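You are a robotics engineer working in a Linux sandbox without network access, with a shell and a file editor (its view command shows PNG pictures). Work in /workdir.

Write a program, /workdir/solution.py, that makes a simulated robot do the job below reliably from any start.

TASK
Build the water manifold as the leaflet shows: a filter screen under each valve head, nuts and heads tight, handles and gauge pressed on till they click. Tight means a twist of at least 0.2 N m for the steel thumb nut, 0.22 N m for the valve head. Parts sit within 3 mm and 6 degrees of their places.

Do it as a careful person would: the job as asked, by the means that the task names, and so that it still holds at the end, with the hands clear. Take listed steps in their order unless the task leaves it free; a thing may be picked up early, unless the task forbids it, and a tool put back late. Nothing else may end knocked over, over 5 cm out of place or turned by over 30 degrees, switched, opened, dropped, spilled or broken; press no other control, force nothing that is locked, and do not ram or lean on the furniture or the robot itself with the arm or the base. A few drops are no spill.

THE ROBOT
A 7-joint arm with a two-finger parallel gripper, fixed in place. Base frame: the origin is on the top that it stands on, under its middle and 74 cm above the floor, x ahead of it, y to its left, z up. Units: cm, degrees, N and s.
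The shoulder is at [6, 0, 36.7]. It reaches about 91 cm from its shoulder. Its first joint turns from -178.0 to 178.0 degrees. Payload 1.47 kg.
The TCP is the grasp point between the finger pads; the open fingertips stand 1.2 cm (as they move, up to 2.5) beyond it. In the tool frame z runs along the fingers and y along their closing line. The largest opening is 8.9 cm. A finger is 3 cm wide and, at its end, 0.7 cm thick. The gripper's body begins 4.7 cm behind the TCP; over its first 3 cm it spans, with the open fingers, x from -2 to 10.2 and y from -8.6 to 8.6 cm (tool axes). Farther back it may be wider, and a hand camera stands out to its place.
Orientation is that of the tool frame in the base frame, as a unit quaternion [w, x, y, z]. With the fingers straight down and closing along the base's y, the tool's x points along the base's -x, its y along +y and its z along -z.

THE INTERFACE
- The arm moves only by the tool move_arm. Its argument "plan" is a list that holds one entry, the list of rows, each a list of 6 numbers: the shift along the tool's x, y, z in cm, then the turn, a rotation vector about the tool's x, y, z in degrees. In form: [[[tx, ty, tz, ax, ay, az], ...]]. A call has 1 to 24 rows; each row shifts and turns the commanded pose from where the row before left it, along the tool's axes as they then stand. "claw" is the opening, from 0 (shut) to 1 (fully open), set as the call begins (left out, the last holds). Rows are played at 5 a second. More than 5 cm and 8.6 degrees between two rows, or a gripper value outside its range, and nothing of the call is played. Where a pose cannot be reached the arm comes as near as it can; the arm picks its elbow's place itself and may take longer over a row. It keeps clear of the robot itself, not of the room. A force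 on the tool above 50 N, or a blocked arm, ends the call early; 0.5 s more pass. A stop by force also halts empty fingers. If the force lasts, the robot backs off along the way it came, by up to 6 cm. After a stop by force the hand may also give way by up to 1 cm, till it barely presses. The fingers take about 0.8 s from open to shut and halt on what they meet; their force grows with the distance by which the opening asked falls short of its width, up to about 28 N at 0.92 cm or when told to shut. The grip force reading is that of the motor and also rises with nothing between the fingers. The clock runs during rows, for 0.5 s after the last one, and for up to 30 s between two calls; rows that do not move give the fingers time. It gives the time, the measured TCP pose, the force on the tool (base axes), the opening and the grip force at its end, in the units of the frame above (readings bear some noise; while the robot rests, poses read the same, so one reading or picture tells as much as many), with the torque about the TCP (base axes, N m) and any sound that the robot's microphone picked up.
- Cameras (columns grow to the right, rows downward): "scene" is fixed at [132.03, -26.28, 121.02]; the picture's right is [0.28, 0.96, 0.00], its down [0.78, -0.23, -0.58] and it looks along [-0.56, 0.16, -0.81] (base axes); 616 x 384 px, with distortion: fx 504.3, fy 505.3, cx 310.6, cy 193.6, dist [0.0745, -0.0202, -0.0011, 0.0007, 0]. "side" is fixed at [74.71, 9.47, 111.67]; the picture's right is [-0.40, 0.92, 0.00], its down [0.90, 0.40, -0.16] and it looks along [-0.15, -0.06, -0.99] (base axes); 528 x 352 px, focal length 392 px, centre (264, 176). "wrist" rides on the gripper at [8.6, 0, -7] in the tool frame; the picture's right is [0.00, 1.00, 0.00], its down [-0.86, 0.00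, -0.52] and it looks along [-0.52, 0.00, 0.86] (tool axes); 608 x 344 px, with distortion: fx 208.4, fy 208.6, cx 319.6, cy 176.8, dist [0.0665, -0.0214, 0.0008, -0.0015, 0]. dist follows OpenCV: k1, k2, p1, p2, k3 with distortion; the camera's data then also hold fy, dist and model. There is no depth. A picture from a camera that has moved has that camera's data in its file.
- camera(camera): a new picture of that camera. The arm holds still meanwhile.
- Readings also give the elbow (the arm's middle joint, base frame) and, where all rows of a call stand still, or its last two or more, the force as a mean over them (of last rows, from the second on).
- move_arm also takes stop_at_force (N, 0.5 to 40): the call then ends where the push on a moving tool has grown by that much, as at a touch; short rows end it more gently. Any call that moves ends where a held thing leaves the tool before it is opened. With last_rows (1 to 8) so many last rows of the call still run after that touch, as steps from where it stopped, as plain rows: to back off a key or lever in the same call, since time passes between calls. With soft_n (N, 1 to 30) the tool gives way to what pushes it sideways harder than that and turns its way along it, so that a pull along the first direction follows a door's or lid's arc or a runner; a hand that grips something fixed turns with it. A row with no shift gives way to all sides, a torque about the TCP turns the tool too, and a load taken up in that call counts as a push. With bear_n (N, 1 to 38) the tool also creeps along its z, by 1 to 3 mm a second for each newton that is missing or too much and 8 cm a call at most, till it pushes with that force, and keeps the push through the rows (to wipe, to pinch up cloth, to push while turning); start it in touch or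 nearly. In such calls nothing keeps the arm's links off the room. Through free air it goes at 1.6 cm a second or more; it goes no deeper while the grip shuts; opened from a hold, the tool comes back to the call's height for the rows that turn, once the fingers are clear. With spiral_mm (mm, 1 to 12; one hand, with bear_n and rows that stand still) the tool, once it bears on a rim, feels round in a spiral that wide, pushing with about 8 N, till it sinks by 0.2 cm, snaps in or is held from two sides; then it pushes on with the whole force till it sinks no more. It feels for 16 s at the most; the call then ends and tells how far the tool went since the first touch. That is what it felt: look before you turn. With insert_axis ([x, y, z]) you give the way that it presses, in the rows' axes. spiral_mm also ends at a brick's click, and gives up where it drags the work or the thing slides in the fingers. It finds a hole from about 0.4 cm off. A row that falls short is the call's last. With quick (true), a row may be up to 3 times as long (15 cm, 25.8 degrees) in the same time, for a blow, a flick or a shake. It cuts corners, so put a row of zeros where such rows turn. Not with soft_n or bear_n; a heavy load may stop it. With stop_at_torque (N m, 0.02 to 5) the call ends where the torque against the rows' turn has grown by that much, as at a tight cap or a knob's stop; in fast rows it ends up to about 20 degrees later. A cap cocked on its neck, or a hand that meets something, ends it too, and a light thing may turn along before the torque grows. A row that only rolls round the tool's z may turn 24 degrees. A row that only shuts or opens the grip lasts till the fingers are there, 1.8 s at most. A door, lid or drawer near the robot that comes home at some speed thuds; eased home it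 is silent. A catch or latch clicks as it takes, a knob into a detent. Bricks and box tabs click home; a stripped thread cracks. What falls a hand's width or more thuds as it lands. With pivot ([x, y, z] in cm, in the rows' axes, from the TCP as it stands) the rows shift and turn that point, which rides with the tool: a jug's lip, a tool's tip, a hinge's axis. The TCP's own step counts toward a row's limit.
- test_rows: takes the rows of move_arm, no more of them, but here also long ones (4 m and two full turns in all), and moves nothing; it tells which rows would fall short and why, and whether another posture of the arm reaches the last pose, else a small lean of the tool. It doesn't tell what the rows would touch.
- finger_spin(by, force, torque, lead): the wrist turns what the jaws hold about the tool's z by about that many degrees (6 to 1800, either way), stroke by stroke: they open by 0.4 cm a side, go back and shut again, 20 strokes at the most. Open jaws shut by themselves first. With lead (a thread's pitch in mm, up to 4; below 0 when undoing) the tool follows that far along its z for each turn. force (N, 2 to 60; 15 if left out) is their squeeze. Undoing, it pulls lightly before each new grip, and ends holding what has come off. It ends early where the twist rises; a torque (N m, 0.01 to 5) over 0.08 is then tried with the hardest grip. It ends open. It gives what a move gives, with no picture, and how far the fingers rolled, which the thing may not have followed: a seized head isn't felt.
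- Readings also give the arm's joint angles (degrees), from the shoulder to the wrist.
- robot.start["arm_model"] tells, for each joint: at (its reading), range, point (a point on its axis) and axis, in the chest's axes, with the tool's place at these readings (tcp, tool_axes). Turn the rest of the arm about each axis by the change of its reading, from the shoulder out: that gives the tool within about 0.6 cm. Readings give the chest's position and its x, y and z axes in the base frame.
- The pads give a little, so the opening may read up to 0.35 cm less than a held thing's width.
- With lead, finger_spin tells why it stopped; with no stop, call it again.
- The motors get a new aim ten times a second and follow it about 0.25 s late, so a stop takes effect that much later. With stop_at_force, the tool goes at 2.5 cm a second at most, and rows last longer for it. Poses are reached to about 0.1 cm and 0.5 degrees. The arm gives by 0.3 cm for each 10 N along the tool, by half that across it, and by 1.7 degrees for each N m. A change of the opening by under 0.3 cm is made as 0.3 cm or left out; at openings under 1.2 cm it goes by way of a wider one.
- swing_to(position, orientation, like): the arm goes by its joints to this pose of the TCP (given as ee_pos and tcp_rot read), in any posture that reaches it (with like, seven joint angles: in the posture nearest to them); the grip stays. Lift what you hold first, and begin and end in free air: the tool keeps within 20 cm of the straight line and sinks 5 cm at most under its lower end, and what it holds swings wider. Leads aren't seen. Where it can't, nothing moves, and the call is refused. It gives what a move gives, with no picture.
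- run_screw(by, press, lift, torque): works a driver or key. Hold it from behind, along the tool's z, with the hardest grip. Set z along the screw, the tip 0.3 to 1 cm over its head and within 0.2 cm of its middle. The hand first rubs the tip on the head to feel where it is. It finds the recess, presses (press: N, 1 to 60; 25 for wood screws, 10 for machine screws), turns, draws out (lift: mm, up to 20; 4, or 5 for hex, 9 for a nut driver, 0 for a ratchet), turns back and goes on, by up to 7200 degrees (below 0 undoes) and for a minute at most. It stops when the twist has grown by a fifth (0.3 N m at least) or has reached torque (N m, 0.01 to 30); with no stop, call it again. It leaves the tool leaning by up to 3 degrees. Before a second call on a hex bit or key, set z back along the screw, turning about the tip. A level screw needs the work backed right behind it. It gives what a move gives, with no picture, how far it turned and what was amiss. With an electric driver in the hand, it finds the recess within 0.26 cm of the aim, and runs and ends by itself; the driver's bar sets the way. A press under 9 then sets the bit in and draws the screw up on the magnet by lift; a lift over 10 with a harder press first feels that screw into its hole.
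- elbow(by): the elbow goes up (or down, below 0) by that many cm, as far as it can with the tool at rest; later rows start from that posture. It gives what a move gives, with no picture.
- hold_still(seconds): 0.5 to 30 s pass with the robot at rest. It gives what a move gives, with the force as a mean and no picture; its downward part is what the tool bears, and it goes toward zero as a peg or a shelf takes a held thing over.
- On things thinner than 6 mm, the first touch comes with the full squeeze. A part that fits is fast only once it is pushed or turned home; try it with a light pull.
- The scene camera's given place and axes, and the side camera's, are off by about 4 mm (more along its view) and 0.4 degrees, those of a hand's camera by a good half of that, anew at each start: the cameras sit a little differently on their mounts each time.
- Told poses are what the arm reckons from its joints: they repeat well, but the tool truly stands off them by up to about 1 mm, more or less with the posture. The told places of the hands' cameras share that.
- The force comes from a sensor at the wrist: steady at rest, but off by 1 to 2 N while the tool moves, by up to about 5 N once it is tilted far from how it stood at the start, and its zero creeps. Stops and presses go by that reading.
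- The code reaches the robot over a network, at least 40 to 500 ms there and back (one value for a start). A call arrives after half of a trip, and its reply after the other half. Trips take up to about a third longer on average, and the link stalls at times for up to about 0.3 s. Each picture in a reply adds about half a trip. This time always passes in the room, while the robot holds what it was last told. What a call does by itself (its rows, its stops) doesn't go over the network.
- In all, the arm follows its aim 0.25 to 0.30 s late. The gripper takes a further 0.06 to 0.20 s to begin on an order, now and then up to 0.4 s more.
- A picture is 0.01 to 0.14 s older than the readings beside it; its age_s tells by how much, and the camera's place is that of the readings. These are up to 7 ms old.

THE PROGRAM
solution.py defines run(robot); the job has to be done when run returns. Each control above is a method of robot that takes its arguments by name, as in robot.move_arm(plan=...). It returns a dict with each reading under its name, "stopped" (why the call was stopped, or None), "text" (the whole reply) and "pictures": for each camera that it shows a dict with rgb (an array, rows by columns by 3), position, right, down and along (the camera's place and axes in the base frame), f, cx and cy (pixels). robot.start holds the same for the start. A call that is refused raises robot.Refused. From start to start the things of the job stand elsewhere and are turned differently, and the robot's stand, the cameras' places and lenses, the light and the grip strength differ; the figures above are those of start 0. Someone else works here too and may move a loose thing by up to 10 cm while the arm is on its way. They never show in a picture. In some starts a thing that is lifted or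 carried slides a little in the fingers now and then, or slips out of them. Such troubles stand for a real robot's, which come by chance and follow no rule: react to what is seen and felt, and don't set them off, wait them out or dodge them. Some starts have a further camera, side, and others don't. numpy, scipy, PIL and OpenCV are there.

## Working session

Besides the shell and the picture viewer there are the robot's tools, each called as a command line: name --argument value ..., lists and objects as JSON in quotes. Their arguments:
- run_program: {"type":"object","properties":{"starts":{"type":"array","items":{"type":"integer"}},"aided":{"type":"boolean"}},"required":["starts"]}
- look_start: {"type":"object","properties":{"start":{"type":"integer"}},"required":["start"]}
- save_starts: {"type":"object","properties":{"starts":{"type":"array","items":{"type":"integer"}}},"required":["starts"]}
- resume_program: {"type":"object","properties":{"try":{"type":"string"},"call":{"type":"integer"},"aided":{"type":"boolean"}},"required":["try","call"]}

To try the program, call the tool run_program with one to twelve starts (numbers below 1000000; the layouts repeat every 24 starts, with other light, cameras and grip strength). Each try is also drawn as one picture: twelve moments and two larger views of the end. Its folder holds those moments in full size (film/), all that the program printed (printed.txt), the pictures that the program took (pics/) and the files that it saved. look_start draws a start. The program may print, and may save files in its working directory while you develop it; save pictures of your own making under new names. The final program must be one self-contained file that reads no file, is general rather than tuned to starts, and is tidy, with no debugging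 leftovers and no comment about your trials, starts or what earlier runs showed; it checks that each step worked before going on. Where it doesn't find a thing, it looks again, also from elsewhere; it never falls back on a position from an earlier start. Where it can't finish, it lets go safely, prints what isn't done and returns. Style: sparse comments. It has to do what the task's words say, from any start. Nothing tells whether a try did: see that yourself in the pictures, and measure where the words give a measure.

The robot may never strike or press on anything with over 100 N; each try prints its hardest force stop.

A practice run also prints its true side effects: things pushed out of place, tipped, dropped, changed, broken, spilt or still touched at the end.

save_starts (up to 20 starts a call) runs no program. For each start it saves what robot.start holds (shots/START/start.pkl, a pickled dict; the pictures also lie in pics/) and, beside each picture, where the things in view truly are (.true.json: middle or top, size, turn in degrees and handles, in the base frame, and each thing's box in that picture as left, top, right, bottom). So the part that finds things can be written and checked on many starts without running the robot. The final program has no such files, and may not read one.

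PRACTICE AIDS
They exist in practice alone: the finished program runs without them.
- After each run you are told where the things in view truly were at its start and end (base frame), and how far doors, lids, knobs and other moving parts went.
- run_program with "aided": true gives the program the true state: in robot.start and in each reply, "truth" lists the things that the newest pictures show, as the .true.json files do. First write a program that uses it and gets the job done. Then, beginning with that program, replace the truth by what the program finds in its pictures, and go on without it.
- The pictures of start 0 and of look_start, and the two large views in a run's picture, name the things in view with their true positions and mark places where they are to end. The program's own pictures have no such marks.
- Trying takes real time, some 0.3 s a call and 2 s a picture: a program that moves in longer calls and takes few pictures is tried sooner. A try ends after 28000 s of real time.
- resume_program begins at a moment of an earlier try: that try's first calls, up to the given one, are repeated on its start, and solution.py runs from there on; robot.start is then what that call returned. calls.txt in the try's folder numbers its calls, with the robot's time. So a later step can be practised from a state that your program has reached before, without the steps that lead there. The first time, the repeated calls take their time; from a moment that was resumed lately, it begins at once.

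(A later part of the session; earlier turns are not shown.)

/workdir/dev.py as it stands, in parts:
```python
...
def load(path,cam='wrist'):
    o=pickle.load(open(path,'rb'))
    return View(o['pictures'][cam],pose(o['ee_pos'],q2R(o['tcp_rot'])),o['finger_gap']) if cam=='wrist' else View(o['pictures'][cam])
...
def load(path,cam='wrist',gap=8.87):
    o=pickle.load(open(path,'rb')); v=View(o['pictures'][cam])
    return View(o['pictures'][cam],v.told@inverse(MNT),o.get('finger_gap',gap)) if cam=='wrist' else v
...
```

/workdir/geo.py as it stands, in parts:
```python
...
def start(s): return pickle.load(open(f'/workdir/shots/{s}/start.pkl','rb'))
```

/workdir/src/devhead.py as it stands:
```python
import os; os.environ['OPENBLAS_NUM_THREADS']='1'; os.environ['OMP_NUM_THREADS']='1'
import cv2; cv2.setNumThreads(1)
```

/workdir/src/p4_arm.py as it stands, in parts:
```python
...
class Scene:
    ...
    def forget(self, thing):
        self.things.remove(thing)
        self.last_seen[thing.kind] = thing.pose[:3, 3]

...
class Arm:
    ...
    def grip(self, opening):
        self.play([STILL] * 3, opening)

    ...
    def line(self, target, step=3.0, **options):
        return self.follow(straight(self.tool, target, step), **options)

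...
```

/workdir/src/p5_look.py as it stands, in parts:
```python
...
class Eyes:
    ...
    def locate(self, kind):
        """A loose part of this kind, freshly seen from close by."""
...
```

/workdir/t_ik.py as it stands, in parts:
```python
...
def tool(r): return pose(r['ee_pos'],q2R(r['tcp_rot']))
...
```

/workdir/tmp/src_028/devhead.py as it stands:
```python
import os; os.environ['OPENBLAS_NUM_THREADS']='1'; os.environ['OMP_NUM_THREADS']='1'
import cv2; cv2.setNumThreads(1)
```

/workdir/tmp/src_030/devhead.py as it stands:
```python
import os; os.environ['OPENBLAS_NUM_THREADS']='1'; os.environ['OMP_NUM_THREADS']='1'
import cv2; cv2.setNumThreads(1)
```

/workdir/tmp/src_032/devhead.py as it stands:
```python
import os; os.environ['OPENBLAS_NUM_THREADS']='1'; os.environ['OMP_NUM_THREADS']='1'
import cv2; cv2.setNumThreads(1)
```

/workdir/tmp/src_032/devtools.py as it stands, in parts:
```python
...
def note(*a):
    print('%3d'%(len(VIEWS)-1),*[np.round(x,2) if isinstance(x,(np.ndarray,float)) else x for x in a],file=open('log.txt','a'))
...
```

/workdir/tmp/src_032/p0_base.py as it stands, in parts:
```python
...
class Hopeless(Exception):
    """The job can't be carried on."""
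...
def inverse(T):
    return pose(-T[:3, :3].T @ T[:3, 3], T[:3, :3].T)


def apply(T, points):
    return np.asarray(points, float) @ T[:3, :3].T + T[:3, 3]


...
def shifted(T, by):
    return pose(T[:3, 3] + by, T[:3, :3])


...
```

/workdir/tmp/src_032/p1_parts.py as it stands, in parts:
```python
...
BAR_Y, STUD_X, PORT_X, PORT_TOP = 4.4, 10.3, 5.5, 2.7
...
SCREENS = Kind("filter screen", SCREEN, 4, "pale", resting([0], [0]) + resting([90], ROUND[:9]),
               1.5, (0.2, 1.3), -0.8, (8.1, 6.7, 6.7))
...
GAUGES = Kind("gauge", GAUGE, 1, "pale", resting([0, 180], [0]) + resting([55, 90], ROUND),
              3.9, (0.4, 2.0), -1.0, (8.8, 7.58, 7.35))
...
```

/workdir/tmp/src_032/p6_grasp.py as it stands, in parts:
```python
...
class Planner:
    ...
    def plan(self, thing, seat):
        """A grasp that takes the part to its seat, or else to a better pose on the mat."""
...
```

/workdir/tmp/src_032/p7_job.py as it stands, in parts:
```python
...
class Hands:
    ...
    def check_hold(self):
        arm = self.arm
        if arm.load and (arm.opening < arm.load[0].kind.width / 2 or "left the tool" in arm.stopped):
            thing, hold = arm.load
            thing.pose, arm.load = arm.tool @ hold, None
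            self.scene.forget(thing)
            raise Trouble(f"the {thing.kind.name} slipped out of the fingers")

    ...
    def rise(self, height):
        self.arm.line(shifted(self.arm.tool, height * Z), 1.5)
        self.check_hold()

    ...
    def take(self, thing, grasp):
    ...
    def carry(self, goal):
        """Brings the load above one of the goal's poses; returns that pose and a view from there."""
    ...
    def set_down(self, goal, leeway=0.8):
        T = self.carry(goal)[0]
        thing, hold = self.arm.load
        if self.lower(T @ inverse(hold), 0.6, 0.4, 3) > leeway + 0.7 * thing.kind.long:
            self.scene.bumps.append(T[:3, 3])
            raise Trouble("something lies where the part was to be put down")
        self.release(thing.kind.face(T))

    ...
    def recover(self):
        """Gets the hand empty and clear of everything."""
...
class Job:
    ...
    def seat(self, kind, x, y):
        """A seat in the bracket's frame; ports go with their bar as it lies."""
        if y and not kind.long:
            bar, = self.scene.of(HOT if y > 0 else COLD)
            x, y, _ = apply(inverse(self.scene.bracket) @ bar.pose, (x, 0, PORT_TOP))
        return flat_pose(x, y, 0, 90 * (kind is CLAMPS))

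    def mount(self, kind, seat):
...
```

```bash
cd /workdir; cat src/p4_arm.py | sed -n 95,368p
```

```text
    def __init__(self):
        self.bench = self.bracket = self.leaflet = None
        self.things, self.last_seen = [], {}
        self.bumps = []  # places where something unseen was felt

    def of(self, kind):
        return [t for t in self.things if t.kind is kind]

    def loose(self, kind):
        return [t for t in self.of(kind) if not t.fitted]

    def forget(self, thing):
        self.things.remove(thing)
        self.last_seen[thing.kind] = thing.pose[:3, 3]

    def furniture(self):
        return [(STAND, np.eye(4)), (LEAFLET_STAND, self.leaflet)]

    def settled(self, kind, T):
        """The pose made exact where the part stands upright, or a bar lies on a face, on level ground."""
        if kind is SCREENS and T[2, 2] < 0 or kind is CLAMPS and T[2, 2] < T[2, 1]:
            T = T @ rolled(180)
        face = rolled(kind.face(T))
        level = self.ground(T[None, :3, 3])[0] - apply(face, kind.shape.corners)[:, 2].min()
        if (abs(T[2, 3] - level) > 0.35 or abs(T[2, 0]) * kind.shape.radius > 0.4
                or angle(T[2, :3], face[2, :3]) > (18 if kind is CLAMPS else 10)):
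            return T
        return flat_pose(*T[:2, 3], level, heading(T[:3, 0])) @ face

    def bodies(self, skip=()):
        things = [(t.kind.shape, t.pose) for t in self.things if t not in skip]
        return things + ([(BRACKET, self.bracket)] if self.bracket is not None else [])

    def near(self, point, reach, skip=()):
        return [(shape, T) for shape, T in self.bodies(skip) if length(T[:3, 3] - point) < shape.radius + reach]

    def assembly(self, point):
        """The bracket and what is fitted to it, as far as they lie near a point, in the bracket's frame."""
        bodies = [(BRACKET, self.bracket)] + [(t.kind.shape, t.pose) for t in self.things if t.fitted]
        return Shape(*(s.at(inverse(self.bracket) @ T) for shape, T in bodies for s in shape.solids
                       if not s.smooth or length(apply(T, s.corners) - point).min() < 9))

    def move_bracket(self, T):
        for thing in self.things:
            if thing.fitted:
                thing.pose = T @ inverse(self.bracket) @ thing.pose
        self.bracket = T

    def ground(self, points):
        """The height of the table, the mat or the bracket's plate under these points."""
        height = np.zeros(points.shape[:-1])
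        for solid, T in ((BENCH.solids[1], self.bench), (BRACKET.solids[0], self.bracket)):
            local, low, high = apply(inverse(T), points), solid.corners.min(0), solid.corners.max(0)
            height[((local > low) & (local < high))[..., :2].all(-1)] = high[2]
        return height

    def furniture_gaps(self, points):
        gaps = [STAND.gap(points) - 0.8]
        gaps.append(points[..., 2] - 12 if self.bench is None else BENCH.gap(apply(inverse(self.bench), points)))
        if self.leaflet is not None:
            gaps.append(LEAFLET_STAND.gap(apply(inverse(self.leaflet), points)) - 0.8)
        return np.min(gaps, 0)

    def gap(self, points, skip=()):
        """The least distance of these points from anything."""
        points = points.reshape(-1, 3)
        least = self.furniture_gaps(points).min()
        points = points[points[:, 2] < 16]
        for shape, T in self.bodies(skip):
            near = points[np.linalg.norm(points - T[:3, 3], axis=1) < shape.radius + 3]
            if len(near):
                least = min(least, shape.gap(apply(inverse(T), near)).min())
        return least

    def cloud(self, centre, skip=()):
        """Points on the things round a place."""
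        points = np.vstack([apply(T, shape.cloud) for shape, T in self.bodies(skip)])
        return points[np.linalg.norm(points - centre, axis=1) < 16]

    def hand_gap(self, tool, opening, cloud):
        """The hand's least distance from a cloud of points and, but for its fingertips, from the furniture."""
        shape, points = hand_model(round(opening, 1))
        local = apply(inverse(tool), cloud)
        local = local[(local[:, 2] < 4) & ((np.abs(local[:, 0]) < 3) | (local[:, 2] < -3))]
        least = self.furniture_gaps(apply(tool, points[points[:, 2] < 0])).min() - 0.3
        return min(least, shape.gap(local).min()) if len(local) else least

    def arm_gaps(self, centres, radii):
        """For each posture's balls, their least distance from the parts' height, the robot's stand and the leaflet."""
        gaps = centres[..., 2] - 9
        gaps[:, 4:] = np.minimum(gaps[:, 4:], STAND.gap(centres[:, 4:]))
        if self.leaflet is not None:
            gaps = np.minimum(gaps, leaflet_distance(apply(inverse(self.leaflet), centres)))
        return (gaps - radii).min(-1)


def leaflet_distance(points):
    slope = unit([0, 15.1, 26.5])
    nearest = np.clip(points[..., :1], -21.1, 21.1) * X + np.clip(points @ slope, 0, 30.5)[..., None] * slope
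    return np.linalg.norm(points - nearest, axis=-1)


def row_between(A, B):
    step = inverse(A) @ B
    return [float(v) for v in np.r_[step[:3, 3], np.degrees(rotvec(step[:3, :3]))]]


def straight(A, B, step=4.5, degrees=8.0):
    """Evenly spaced poses after A, up to B."""
    twist = twist_between(A, B)
    n = int(np.ceil(max(distance(A, B) / step, np.degrees(np.linalg.norm(twist[3:])) / degrees, 1)))
    return [nudged(A, twist * (i + 1) / n) for i in range(n)]


def a_row_apart(poses):
    """The numbers of as few of these close-set poses as rows can join."""
    picks = [0]
    for i in range(1, len(poses) - 1):
        row = np.array(row_between(poses[picks[-1]], poses[i + 1]))
        if length(row[:3]) > 4.9 or length(row[3:]) > 8.5:
            picks.append(i)
    return picks + [len(poses) - 1]


def leading(flags):
    return int(np.cumprod(flags).sum())


def foreseeable(postures):
    """For each step between postures: false where a folded elbow or a straight wrist lets the robot pick another."""
    elbow, twist, bend = postures[:, 3:6].T
    straight_wrist = np.minimum(np.abs(bend[1:]), np.abs(bend[:-1])) < 12
    return (np.maximum(elbow[1:], elbow[:-1]) < 163) & ~(straight_wrist & (np.abs(np.diff(twist)) > 4))


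STILL = [0.0] * 6
WIDEST = 8.87


class Arm:
    """Moves the arm and keeps its latest readings."""

    def __init__(self, robot, scene):
        self.robot, self.scene = robot, scene
        self.kin = Kinematics(robot.start)
        self.load, self.clicks = None, 0
        self.read(robot.start)

    def read(self, reply):
        w, x, y, z = reply["tcp_rot"]
        self.tool = pose(reply["ee_pos"], Rotation.from_quat([x, y, z, w]).as_matrix())
        self.joints = np.array(reply["joint angles"])
        self.opening = reply["finger_gap"]
        self.force = np.array(reply["force"])
        self.clicks += any(word in reply["text"].partition("heard")[2] for word in ("snap", "click"))
        self.stopped = reply["stopped"] or ""
        self.reply = reply  #DEV
        return reply

    def play(self, rows, opening=None, **options):
        if opening is not None:
            options["claw"] = float(np.clip(opening / WIDEST, 0, 1))
        return self.read(self.robot.move_arm(plan=[rows], **options))

    def grip(self, opening):
        self.play([STILL] * 3, opening)

    def follow(self, poses, **options):
        """Goes through the poses; tells whether nothing stopped it."""
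        poses = list(poses)
        while poses:
            poses = straight(self.tool, poses[0], 4.95, 8.5) + poses[1:]
            leg, poses = poses[:23], poses[23:]
            self.play([row_between(a, b) for a, b in zip([self.tool] + leg, leg)] + [STILL], **options)
            options.pop("opening", None)
            if self.stopped or not self.is_at(leg[-1], 1.2, 4):
                return False
        return True

    def is_at(self, T, cm, degrees):
        return distance(self.tool, T) < cm and np.linalg.norm(twist_between(self.tool, T)[3:]) < np.radians(degrees)

    def line(self, target, step=3.0, **options):
        return self.follow(straight(self.tool, target, step), **options)

    def swing(self, joints):
        """Tells whether the robot took the order."""
        T = self.kin.forward(joints)[0][0]
        x, y, z, w = Rotation.from_matrix(T[:3, :3]).as_quat()
        try:
            self.read(self.robot.swing_to(position=T[:3, 3].tolist(), orientation=[w, x, y, z], like=joints.tolist()))
        except self.robot.Refused:
            note('     swing refused', self.joints, joints.round())  #DEV
            return False
        if not self.stopped:
            self.play([STILL])
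        return True

    def room(self, joints, opening):
        """The least distance of arm, hand and load from the scene, over these postures."""
        points, skip = hand_model(round(opening, 1))[1], ()
        if self.load:
            thing, hold = self.load
            points, skip = np.vstack([points, apply(hold, thing.kind.shape.wire(2.0))]), (thing,)
        points = apply_each(self.kin.forward(joints)[0], points)
        return min(self.scene.gap(points, skip), self.scene.arm_gaps(*self.kin.links(joints)).min())

    def raised(self, joints, height):
        """A posture with the tool that much higher, drawn toward mid-reach."""
        T = self.kin.forward(joints)[0][0]
        out = (T[:3, 3] - SHOULDER) * (1, 1, 0)
        reach = np.linalg.norm(out)
        pull = np.clip(np.clip(reach, 36, 62) - reach, -0.6 * height, 0.6 * height)
        swivel = 0.05 + ramp(abs(joints[2]), 20, 45)
        q, usable = self.kin.solve(shifted(T, height * Z + pull * unit(out)), joints, swivel, leeway=5)
        return q[0] if usable[0] else self.raised(joints, height - 4) if height > 4 else joints

    def route(self, start, goal, opening):
        """Postures along a free way from start to goal."""
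        need = min(2.0, self.room(start, opening) - 0.2, self.room(goal, opening) - 0.2)
        middle = (start + goal) / 2
        lifts = ((0, 0), (0, 5), (5, 0), (6, 6), (12, 12), (20, 20), (30, 30))
        detours = [[]] + [[np.r_[middle[0], 10, 0, 105, q[4:6], middle[6]]] for q in (middle, np.r_[[0] * 5, 65])]
        best, most = None, min(0.8, 0.7 * need)
        for detour, (rise, fall) in itertools.product(detours, lifts):
            stops = [start, self.raised(start, rise), *detour, self.raised(goal, fall), goal]
            path = np.vstack([np.linspace(a, b, int(np.abs(b - a).max()) + 2) for a, b in zip(stops, stops[1:])])
            room = self.room(path[::2], opening)
            if room >= need:
                return path
            if room > most:
                best, most = path, room
        return best

    def drift(self, postures):
        """How far the links would stray from these postures if led by rows, and the room they would have."""
        led = [self.joints]
        for T in self.kin.forward(postures)[0]:
            led.append(self.kin.solve(T, led[-1], swivel=1, rounds=5)[0][0])
        centres, radii = self.kin.links(np.array(led[1:]))
        return length(centres - self.kin.links(postures)[0]).max(1), self.scene.arm_gaps(centres, radii)

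    def travel(self, goal, opening=None, retries=2):
        """Goes by a free way to a posture: by rows, or by a swing where rows would let the elbow stray."""
        path = self.route(self.joints, goal, max(self.opening, opening or 0))
        if path is None:
            return False
        path = path[a_row_apart(self.kin.forward(path)[0])]
        tools, (centres, radii) = self.kin.forward(path)[0], self.kin.links(path)
        gaps, done = self.scene.arm_gaps(centres, radii), 1
        while done < len(path):
            stray, room = self.drift(path[done:])
            steady = leading((stray < 8) & (room > np.minimum(gaps[done:] - 0.7, 7)))
            end = min(done + (steady or 3), done + leading(foreseeable(path[done - 1:])) + 3, len(path))
            if steady or not self.swing(path[end - 1]):
                if not steady and room[:3].min() < min(1, gaps[done - 1] - 0.2):
                    return False
                self.follow(tools[done:end], opening=opening)
                opening = None
            if self.stopped or not self.is_at(tools[end - 1], 1.2, 4):
                say('travel fails', self, done, end, len(path), self.reply['text'].split('\n')[9][:90], self.joints, path[end - 1].round())  #DEV
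                if "blocked" in self.stopped:
                    here = np.argmin([distance(self.tool, T) for T in tools[:end]])
                    self.follow(tools[:max(here, 1)][:-3:-1])
                return False
            done, links = end, self.kin.links(self.joints)[0]
            cramped = self.scene.arm_gaps(links, radii)[0] < min(gaps[done - 1] - 1.5, 6)
            if cramped or done < len(path) and length(links - centres[done - 1]).max() > 11:
                say('rerouting', self, done, len(path), cramped, self.joints, path[done - 1].round())  #DEV
                return retries > 0 and self.travel(goal, opening, retries - 1)
        if opening is not None and abs(opening - self.opening) > 0.3:
            self.grip(opening)
        return True
```

```bash
cd /workdir; cat src/p6_grasp.py; cat mk.sh
```

```text
# ---------------------------------------------------------------- choosing grips and places

ABOVE = 5.0
STEEP = -np.cos(np.radians(69))
PITCHES = np.arange(-180, 180, 7.5)
YAWS = range(0, 360, 15)
SPARE_OPENING = {2.4: 0, 1.6: 0.3, 1.0: 1.2, 0.6: 3}  # cm beyond the part's width: cost
Grasp = collections.namedtuple("Grasp", "cost tool hold opening joints goal")
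Placing = collections.namedtuple("Placing", "cost pose joints")
Goal = collections.namedtuple("Goal", "poses costs final")


def fingertips(*openings, heights=(0,)):
    return np.array([(x, side * (gap / 2 + y), tip_depth(gap) - up) for up in heights for gap in openings
                     for x in (-1.5, -0.5, 0.5, 1.5) for side in (-1, 1) for y in (0, 0.7 + 0.35 * up)])


def overhung(tools):
    return STAND.gap(tools[..., :3, 3] + ABOVE * Z) < 8


def way_out(tools):
    """Poses on the way from grips to where the hand waits: above them, or behind where the robot's stand is near."""
    lifted = pose(1.5 * Z) @ tools
    return lifted, np.where(overhung(tools)[..., None, None], lifted @ pose(-4 * Z), pose(ABOVE * Z) @ tools)


@functools.lru_cache(None)
def pad_grips(kind):
    """Tool poses in the part's frame that close along its y, a row for each pitch, and how poor each hold is."""
    low, high = kind.band
    tip = tip_depth(kind.width)
    offsets = list(itertools.product(np.linspace(-1.5, 1.5, 13), np.arange(-0.4, 1.3, 0.1)))
    grips = np.array([[pose((low + high) / 2 * Z, turn(Y, pitch) @ downward(0)) @ pose((across, 0, depth - tip))
                       for across, depth in offsets] for pitch in PITCHES])
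    band = apply_each(np.linalg.inv(grips), np.outer(np.linspace(low, high, 20), Z))
    margin = np.minimum(1.5 - np.abs(band[..., 0]), tip - band[..., 2])
    cover = ramp(margin, 0, 0.15).mean(-1)
    costs = 4 * (1 - cover) ** 1.5 + 2 * ramp(-margin.max(-1), -0.9, 0) ** 2 + np.abs(offsets) @ (0.4, 0.1)
    return grips, np.where(cover * (high - low) > 0.45, costs, np.inf)


def stances(thing, exact):
    """Ways to set the jaws: (the part's pose once they have shut, the grip's place on the part, cost)."""
    T, kind = thing.pose, thing.kind
    if kind.long:
        face = kind.face(T)
        slides = {0: 0, 2: 0.5, 4.5: 1.5} if kind is CLAMPS else {2.6: 0} if face else {0: 0, 1: 2.5, 2: 6}
        turns = [(0, 0)] if exact else [(0, roll) for roll in (0, -8, 8, -16, 16)]
        if kind is CLAMPS and not exact:
            turns += itertools.product((-45, -32, -18, 18, 32, 45), (-8, 0, 8))
        return [(nudged(T @ pose(way * x * X), np.r_[[0] * 5, np.radians(yaw)]) @ pose(-way * x * X),
                 pose(way * x * X, turn(X, roll - face) @ turn(Z, spin)), cost + (roll / 11) ** 2 + abs(yaw) / 10)
                for yaw, roll in turns for spin in (0, 180)
                for x, cost in slides.items() for way in ((1, -1) if x else (1,))]
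    level = heading(T[2, :2]) if abs(T[2, 2]) < 0.98 else 0
    ends = [T, T @ pose(rotation=turn(Z, level) @ turn(Y, 180) @ turn(Z, -level))] if kind is SCREENS else [T]
    on_corners = kind is HEADS and T[2, 2] > 0.98
    return [(end, flat_pose(0, 0, 0, level + spin), on_corners * abs(wrap(spin, 60)) / 6)
            for end in ends for spin in YAWS]


def span_between_jaws(thing, tool):
    """The opening at which the jaws would first touch the part; a clamp bar may lie askew between them."""
    sine = min(abs(tool[:3, 1] @ thing.pose[:3, 0]), 0.9) * thing.kind.long
    return (thing.kind.width + 3.1 * sine) / np.sqrt(1 - sine ** 2)


def likeness(tools, tool):
    """Near 1 for tool poses whose fingers stand like those of the given one, else near 0."""
    sines = [length(np.cross(tools[:, :3, i], tool[:3, i])) for i in (1, 2)]
    return np.exp(-length(tools[:, :3, 3] - tool[:3, 3]) / 2 - 3 * sines[0] - sines[1])


def tightness(gap):
    return np.where(gap < 0.08, np.inf, 4 * np.maximum(0, 0.8 - gap) ** 2 + 0.3 * np.maximum(0, 2 - gap))


def grazing(gaps):
    return np.where(gaps > 0.1, 1.3 * ramp(-gaps, -0.3, -0.1), np.inf)


class Planner:
    """Chooses how to take a part so that it can also be put where it has to go."""

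    def __init__(self, arm, scene):
        self.arm, self.kin, self.scene = arm, arm.kin, scene

    def postures_above(self, tools):
        """Postures a little above these tool poses, and their costs; infinite where either is out of reach."""
        joints, usable = self.kin.postures(tools)
        above, reached = self.kin.solve(way_out(tools)[1], joints, rounds=8)
        costs = awkwardness(joints) + 2 * ramp(tools[:, 2, 2], -1, 0) + 2 * ramp(tools[:, 2, 2], -0.58, STEEP)
        costs += ramp(-tools[:, 2, 0], 0.1, 0.6)  # the camera comes low
        costs += tightness(np.minimum(*(self.scene.arm_gaps(*self.kin.links(q)) for q in (joints, above))) - 0.7)
        return above, np.where(usable & reached & (np.abs(above - joints).max(1) < 30), costs, np.inf)

    def crowding(self, tool, opening, cloud):
        way = np.array([tool, *way_out(tool)])
        cost = tightness(min(self.scene.hand_gap(T, opening, cloud) for T in way))
        # The robot keeps off its own stand as if the hand were wide open.
        own = STAND.gap(apply_each(way, hand_model(WIDEST)[1])).min()
        return cost + 8 * ramp(-own, -1.6, -0.5) if own > 0.5 else np.inf

    def placing(self, thing, hold, goal, start):
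        """The best of the goal's poses for a part that is held so; None if none will do."""
        kind = thing.kind
        spin = np.eye(4) if kind.long else flat_pose(0, 0, 0, -90 - heading(hold[1, :2]))
        poses = goal.poses @ spin
        tools = poses @ inverse(hold)
        joints, costs = self.postures_above(tools)
        costs += goal.costs + joint_time(joints, start) / 5
        if goal.final and kind.thread:
            costs += np.abs(joints[:, 6] + 50) / 25
        best = None
        for i in np.argsort(costs):
            if costs[i] >= (best.cost if best else np.inf):
                break
            cloud = self.scene.cloud(poses[i, :3, 3], (thing,))
            cost = costs[i] + self.crowding(tools[i], kind.width + 1.4, cloud)
            if cost < (best.cost if best else np.inf):
                best = Placing(cost, poses[i], joints[i])
        return best

    def seat_goal(self, kind, seat):
        yaws = YAWS if not kind.long else (0, 180) if kind is CLAMPS else (0,)
        height = kind.rim - 0.35 if kind is SCREENS else kind.entered
        return Goal(np.array([seat @ flat_pose(0, 0, height, yaw) for yaw in yaws]), 0, True)

    def free_spots(self, thing):
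        """Bare places on the mat that the arm reaches with ease."""
        spots = level_grid(np.arange(MAT_SPAN[0] + 5, MAT_SPAN[1] - 4.9, 1.5),
                           np.arange(MAT_SPAN[2] + 5, MAT_SPAN[3] - 3.9, 1.5), MAT_TOP).reshape(-1, 3)
        inset, exposed = MAT_SPAN[1] - np.abs(spots[:, 0]), ramp(TABLE_EDGE - spots[:, 1], -20, -8)
        spots = apply(self.scene.bench, spots)
        bodies = self.scene.bodies((thing,)) + [(LEAFLET_STAND, self.scene.leaflet)]
        room = np.min([shape.gap(apply(inverse(T), spots + 0.4 * Z)) for shape, T in bodies], 0)
        room = np.minimum(room, inset + 2) - thing.kind.shape.radius
        reach = length((spots - SHOULDER)[:, :2])
        costs = (12 * ramp(-room, -6, 0) ** 2 + 10 * ramp(np.abs(reach - 50), 8, 22) ** 2
                 + length(spots - thing.pose[:3, 3]) / 40 + 1.5 * exposed + 50 * (room < 0.5))
        costs += sum(3 * (length(spots - bump) < 7) for bump in self.scene.bumps)
        chosen = []
        for ranking, most in ((costs, 2), (costs + 9 * self.crosses(thing, spots), 3)):
            for i in np.argsort(ranking)[:150]:
                if len(chosen) < most and costs[i] < costs.min() + 4 and all(length(spots[i] - s) > 7 for s in chosen):
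                    chosen.append(spots[i])
        return chosen

    def crosses(self, thing, spots):
        """For each spot, whether the part's way there leads over the bracket."""
        ways = apply(inverse(self.scene.bracket), np.linspace(thing.pose[:3, 3], spots, 20))
        return (np.abs(ways[..., :2]) < (13.5, 9.5)).all(-1).any(0)

    def rest_goal(self, thing, tilt, cost):
        """Poses on the bare mat with the part's axis tilted so far; a bar keeps the face that it lay on."""
        shape, face = thing.kind.shape, thing.kind.face(thing.pose)
        rests = resting([tilt], YAWS) @ turn(X, face)
        poses = np.array([pose(spot - (shape.corners @ R[2]).min() * Z, R)
                          for spot in self.free_spots(thing) for R in rests])
        costs = cost + 1.5 * self.crosses(thing, poses[:, :3, 3])
        costs += [tightness(self.scene.gap(apply(T, shape.cloud) + 0.8 * Z, (thing,))) for T in poses]
        if face:
            ahead = level_grid(np.linspace(-1, 1, 9) * shape.radius, (-3, -5, -7), 0)
            costs += [4 * (self.scene.gap(apply(T @ rolled(-face), ahead), (thing,)) < 0.6) for T in poses]
        return Goal(poses, costs + (self.raising_costs(thing, poses) if abs(tilt) > 45 else 0), False)

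    def raising_costs(self, thing, poses):
        """How hard it would be to stand the part up from each of these lying poses."""
        costs = []
        for lean, camera in ((55, Z), (35, -Z)):
            ways = [turn(np.cross(Z, T[:3, 2]), lean) @ -Z for T in poses]
            tools = np.array([pose(T[:3, 3] - 2.5 * way + 0.5 * Z, frame(way, camera)) for T, way in zip(poses, ways)])
            costs.append([cost if np.isinf(cost) else
                          cost + self.crowding(tool, thing.kind.width + 1.6, self.scene.cloud(tool[:3, 3], (thing,)))
                          for tool, cost in zip(tools, self.postures_above(tools)[1])])
        return np.minimum(np.min(costs, 0), 10)

    def grasp(self, thing, goal):
        """The best grasp with which the part can be brought to one of the goal's poses; None if there is none."""
        kind = thing.kind
        grips, poor = pad_grips(kind)
        uneven = np.ptp(self.scene.ground(thing.pose[:3, 3] + level_grid((-6, 0, 6), (-6, 0, 6), 0))) > 1
        tips = apply_each(grips, fingertips(kind.width, kind.width + 1.6, heights=np.arange(0, 0.1 + 2 * uneven, 0.4)))
        placed = goal.poses[0] @ rolled(-kind.face(thing.pose))
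        if goal.final:
            poor = np.where(tips[..., 2].min(-1) >= kind.floor, poor, np.inf)
        else:
            poor = poor + grazing(apply(placed, tips)[..., 2].min(-1) - MAT_TOP)
        poor = np.where((placed @ grips)[..., 2, 2] < STEEP, poor, np.inf)
        if goal.final and kind.thread:
            poor = np.where((PITCHES == 0)[:, None] & (np.abs(grips[..., 0, 3]) < 0.01), poor, np.inf)
        options, on_bench = [], inverse(self.scene.bench)
        for T, place, cost in stances(thing, goal.final):
            for row in np.flatnonzero(((T @ place @ grips[:, 0])[:, 2, 2] < STEEP) & np.isfinite(poor).any(1)):
                cells = np.flatnonzero(np.isfinite(poor[row]))
                costs = poor[row, cells] + grazing(BENCH.gap(apply(on_bench @ T @ place, tips[row, cells])).min(-1))
                if np.isfinite(costs.min()):
                    grip = place @ grips[row, cells[costs.argmin()]]
                    options.append((cost + costs.min(), T @ grip, inverse(grip)))
        return self.best_grasp(thing, goal, *map(np.array, zip(*options))) if options else None

    def best_grasp(self, thing, goal, costs, tools, holds):
        joints, awkward = self.postures_above(tools)
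        costs = costs + awkward + 4 * np.abs(tools[:, 2, 1]) + 5 * sum(likeness(tools, T) for T in thing.missed)
        cloud = self.scene.cloud(thing.pose[:3, 3], (thing,))
        picks = []
        for i in np.argsort(costs):
            if np.isinf(costs[i]) or len(picks) >= 60:
                break
            span = span_between_jaws(thing, tools[i])
            openings = ((min(span + spare, WIDEST), cost) for spare, cost in SPARE_OPENING.items())
            cost, opening = min((cost + self.crowding(tools[i], gap, cloud), gap) for gap, cost in openings)
            if span > thing.kind.width + 0.5:
                cost += tightness(self.scene.gap(apply(tools[i] @ holds[i], thing.kind.shape.cloud) + Z, (thing,)))
            if np.isfinite(cost):
                picks.append(Grasp(costs[i] + cost, tools[i], holds[i], opening, joints[i], goal))
        placed = ((pick, self.placing(thing, pick.hold, goal, pick.joints)) for pick in sorted(picks, key=cost_of))
        whole = (pick._replace(cost=pick.cost + placing.cost) for pick, placing in placed if placing)
        return min(itertools.islice(whole, 8), key=cost_of, default=None)

    def plan(self, thing, seat):
        """A grasp that takes the part to its seat, or else to a better pose on the mat."""
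        kind = thing.kind
        grasp = None if kind.face(thing.pose) else self.grasp(thing, self.seat_goal(kind, seat))
        detours = {0: 5} if kind.long else {0: 5, 12: 7, -12: 7, 90: 11, -90: 11, 112: 14, -112: 14}
        for tilt, cost in detours.items():
            if (grasp is None or grasp.cost > cost + 4) and (kind is not GAUGES or abs(tilt) > 45):
                other = self.grasp(thing, self.rest_goal(thing, tilt, cost))
                grasp = min(filter(None, (grasp, other)), key=cost_of, default=None)
        if grasp is None:
            raise Trouble(f"the {kind.name} can't be gripped where it lies")
        return grasp


cost_of = operator.attrgetter("cost")
#!/bin/sh
# dev build: mk.sh [extra files]
cd /workdir; cat src/devhead.py src/p*.py src/devtools.py "$@" > solution.py; python -m py_compile solution.py
```

```bash
cd /workdir; cp -r src tmp/src_033; cat > f4.py <<'EOF'
import os,re
DONE=set(); NUM=int((re.findall(r'start(\d+)',os.getcwd()) or [0])[0]); RNG=[None]
def _drop(job,kind,seat):
    H=job.hands; arm=job.arm; sc=job.scene; rng=RNG[0]
    for _ in range(4):
        th=job.eyes.locate(kind); g=job.planner.plan(th,sc.bracket@seat); H.take(th,g)
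        if g.goal.final: break
        H.set_down(g.goal)
    H.carry(g.goal); C=arm.tool@arm.load[1]
    p=apply(sc.bracket,(rng.uniform(-9,9),rng.uniform(-8,8),C[2,3]))
    arm.line(shifted(arm.tool,p-C[:3,3]),stop_at_force=5); H.check_hold()
    th.pose=arm.tool@arm.load[1]; arm.load=None; arm.grip(kind.width+2); H.rise(4); sc.forget(th)
    note('FAULT',kind.name,apply(inverse(sc.bracket),p))
def probe(job,kind,seat):
    if RNG[0] is None: RNG[0]=np.random.default_rng(int(abs(job.scene.bracket[0,3])*1000)); RNG.append(RNG[0].integers(2))
    k=(kind.name,round(seat[0,3]))
    if k in DONE: return
    DONE.add(k)
    try:
        if k==('clamp bar',-10) and RNG[1] or k==('thumb nut',-10): _drop(job,kind,seat)
        if kind is SCREENS:
            _drop(job,GAUGES,job.seat(GAUGES,0,-BAR_Y)); job.mount(GAUGES,job.seat(GAUGES,0,-BAR_Y)); print('gauge fitted')
    except Trouble as e: note('injection trouble',str(e)); job.hands.recover()
    if kind is SCREENS: raise Hopeless('enough')
EOF
./mk.sh f4.py
```

```text
(no output)
```

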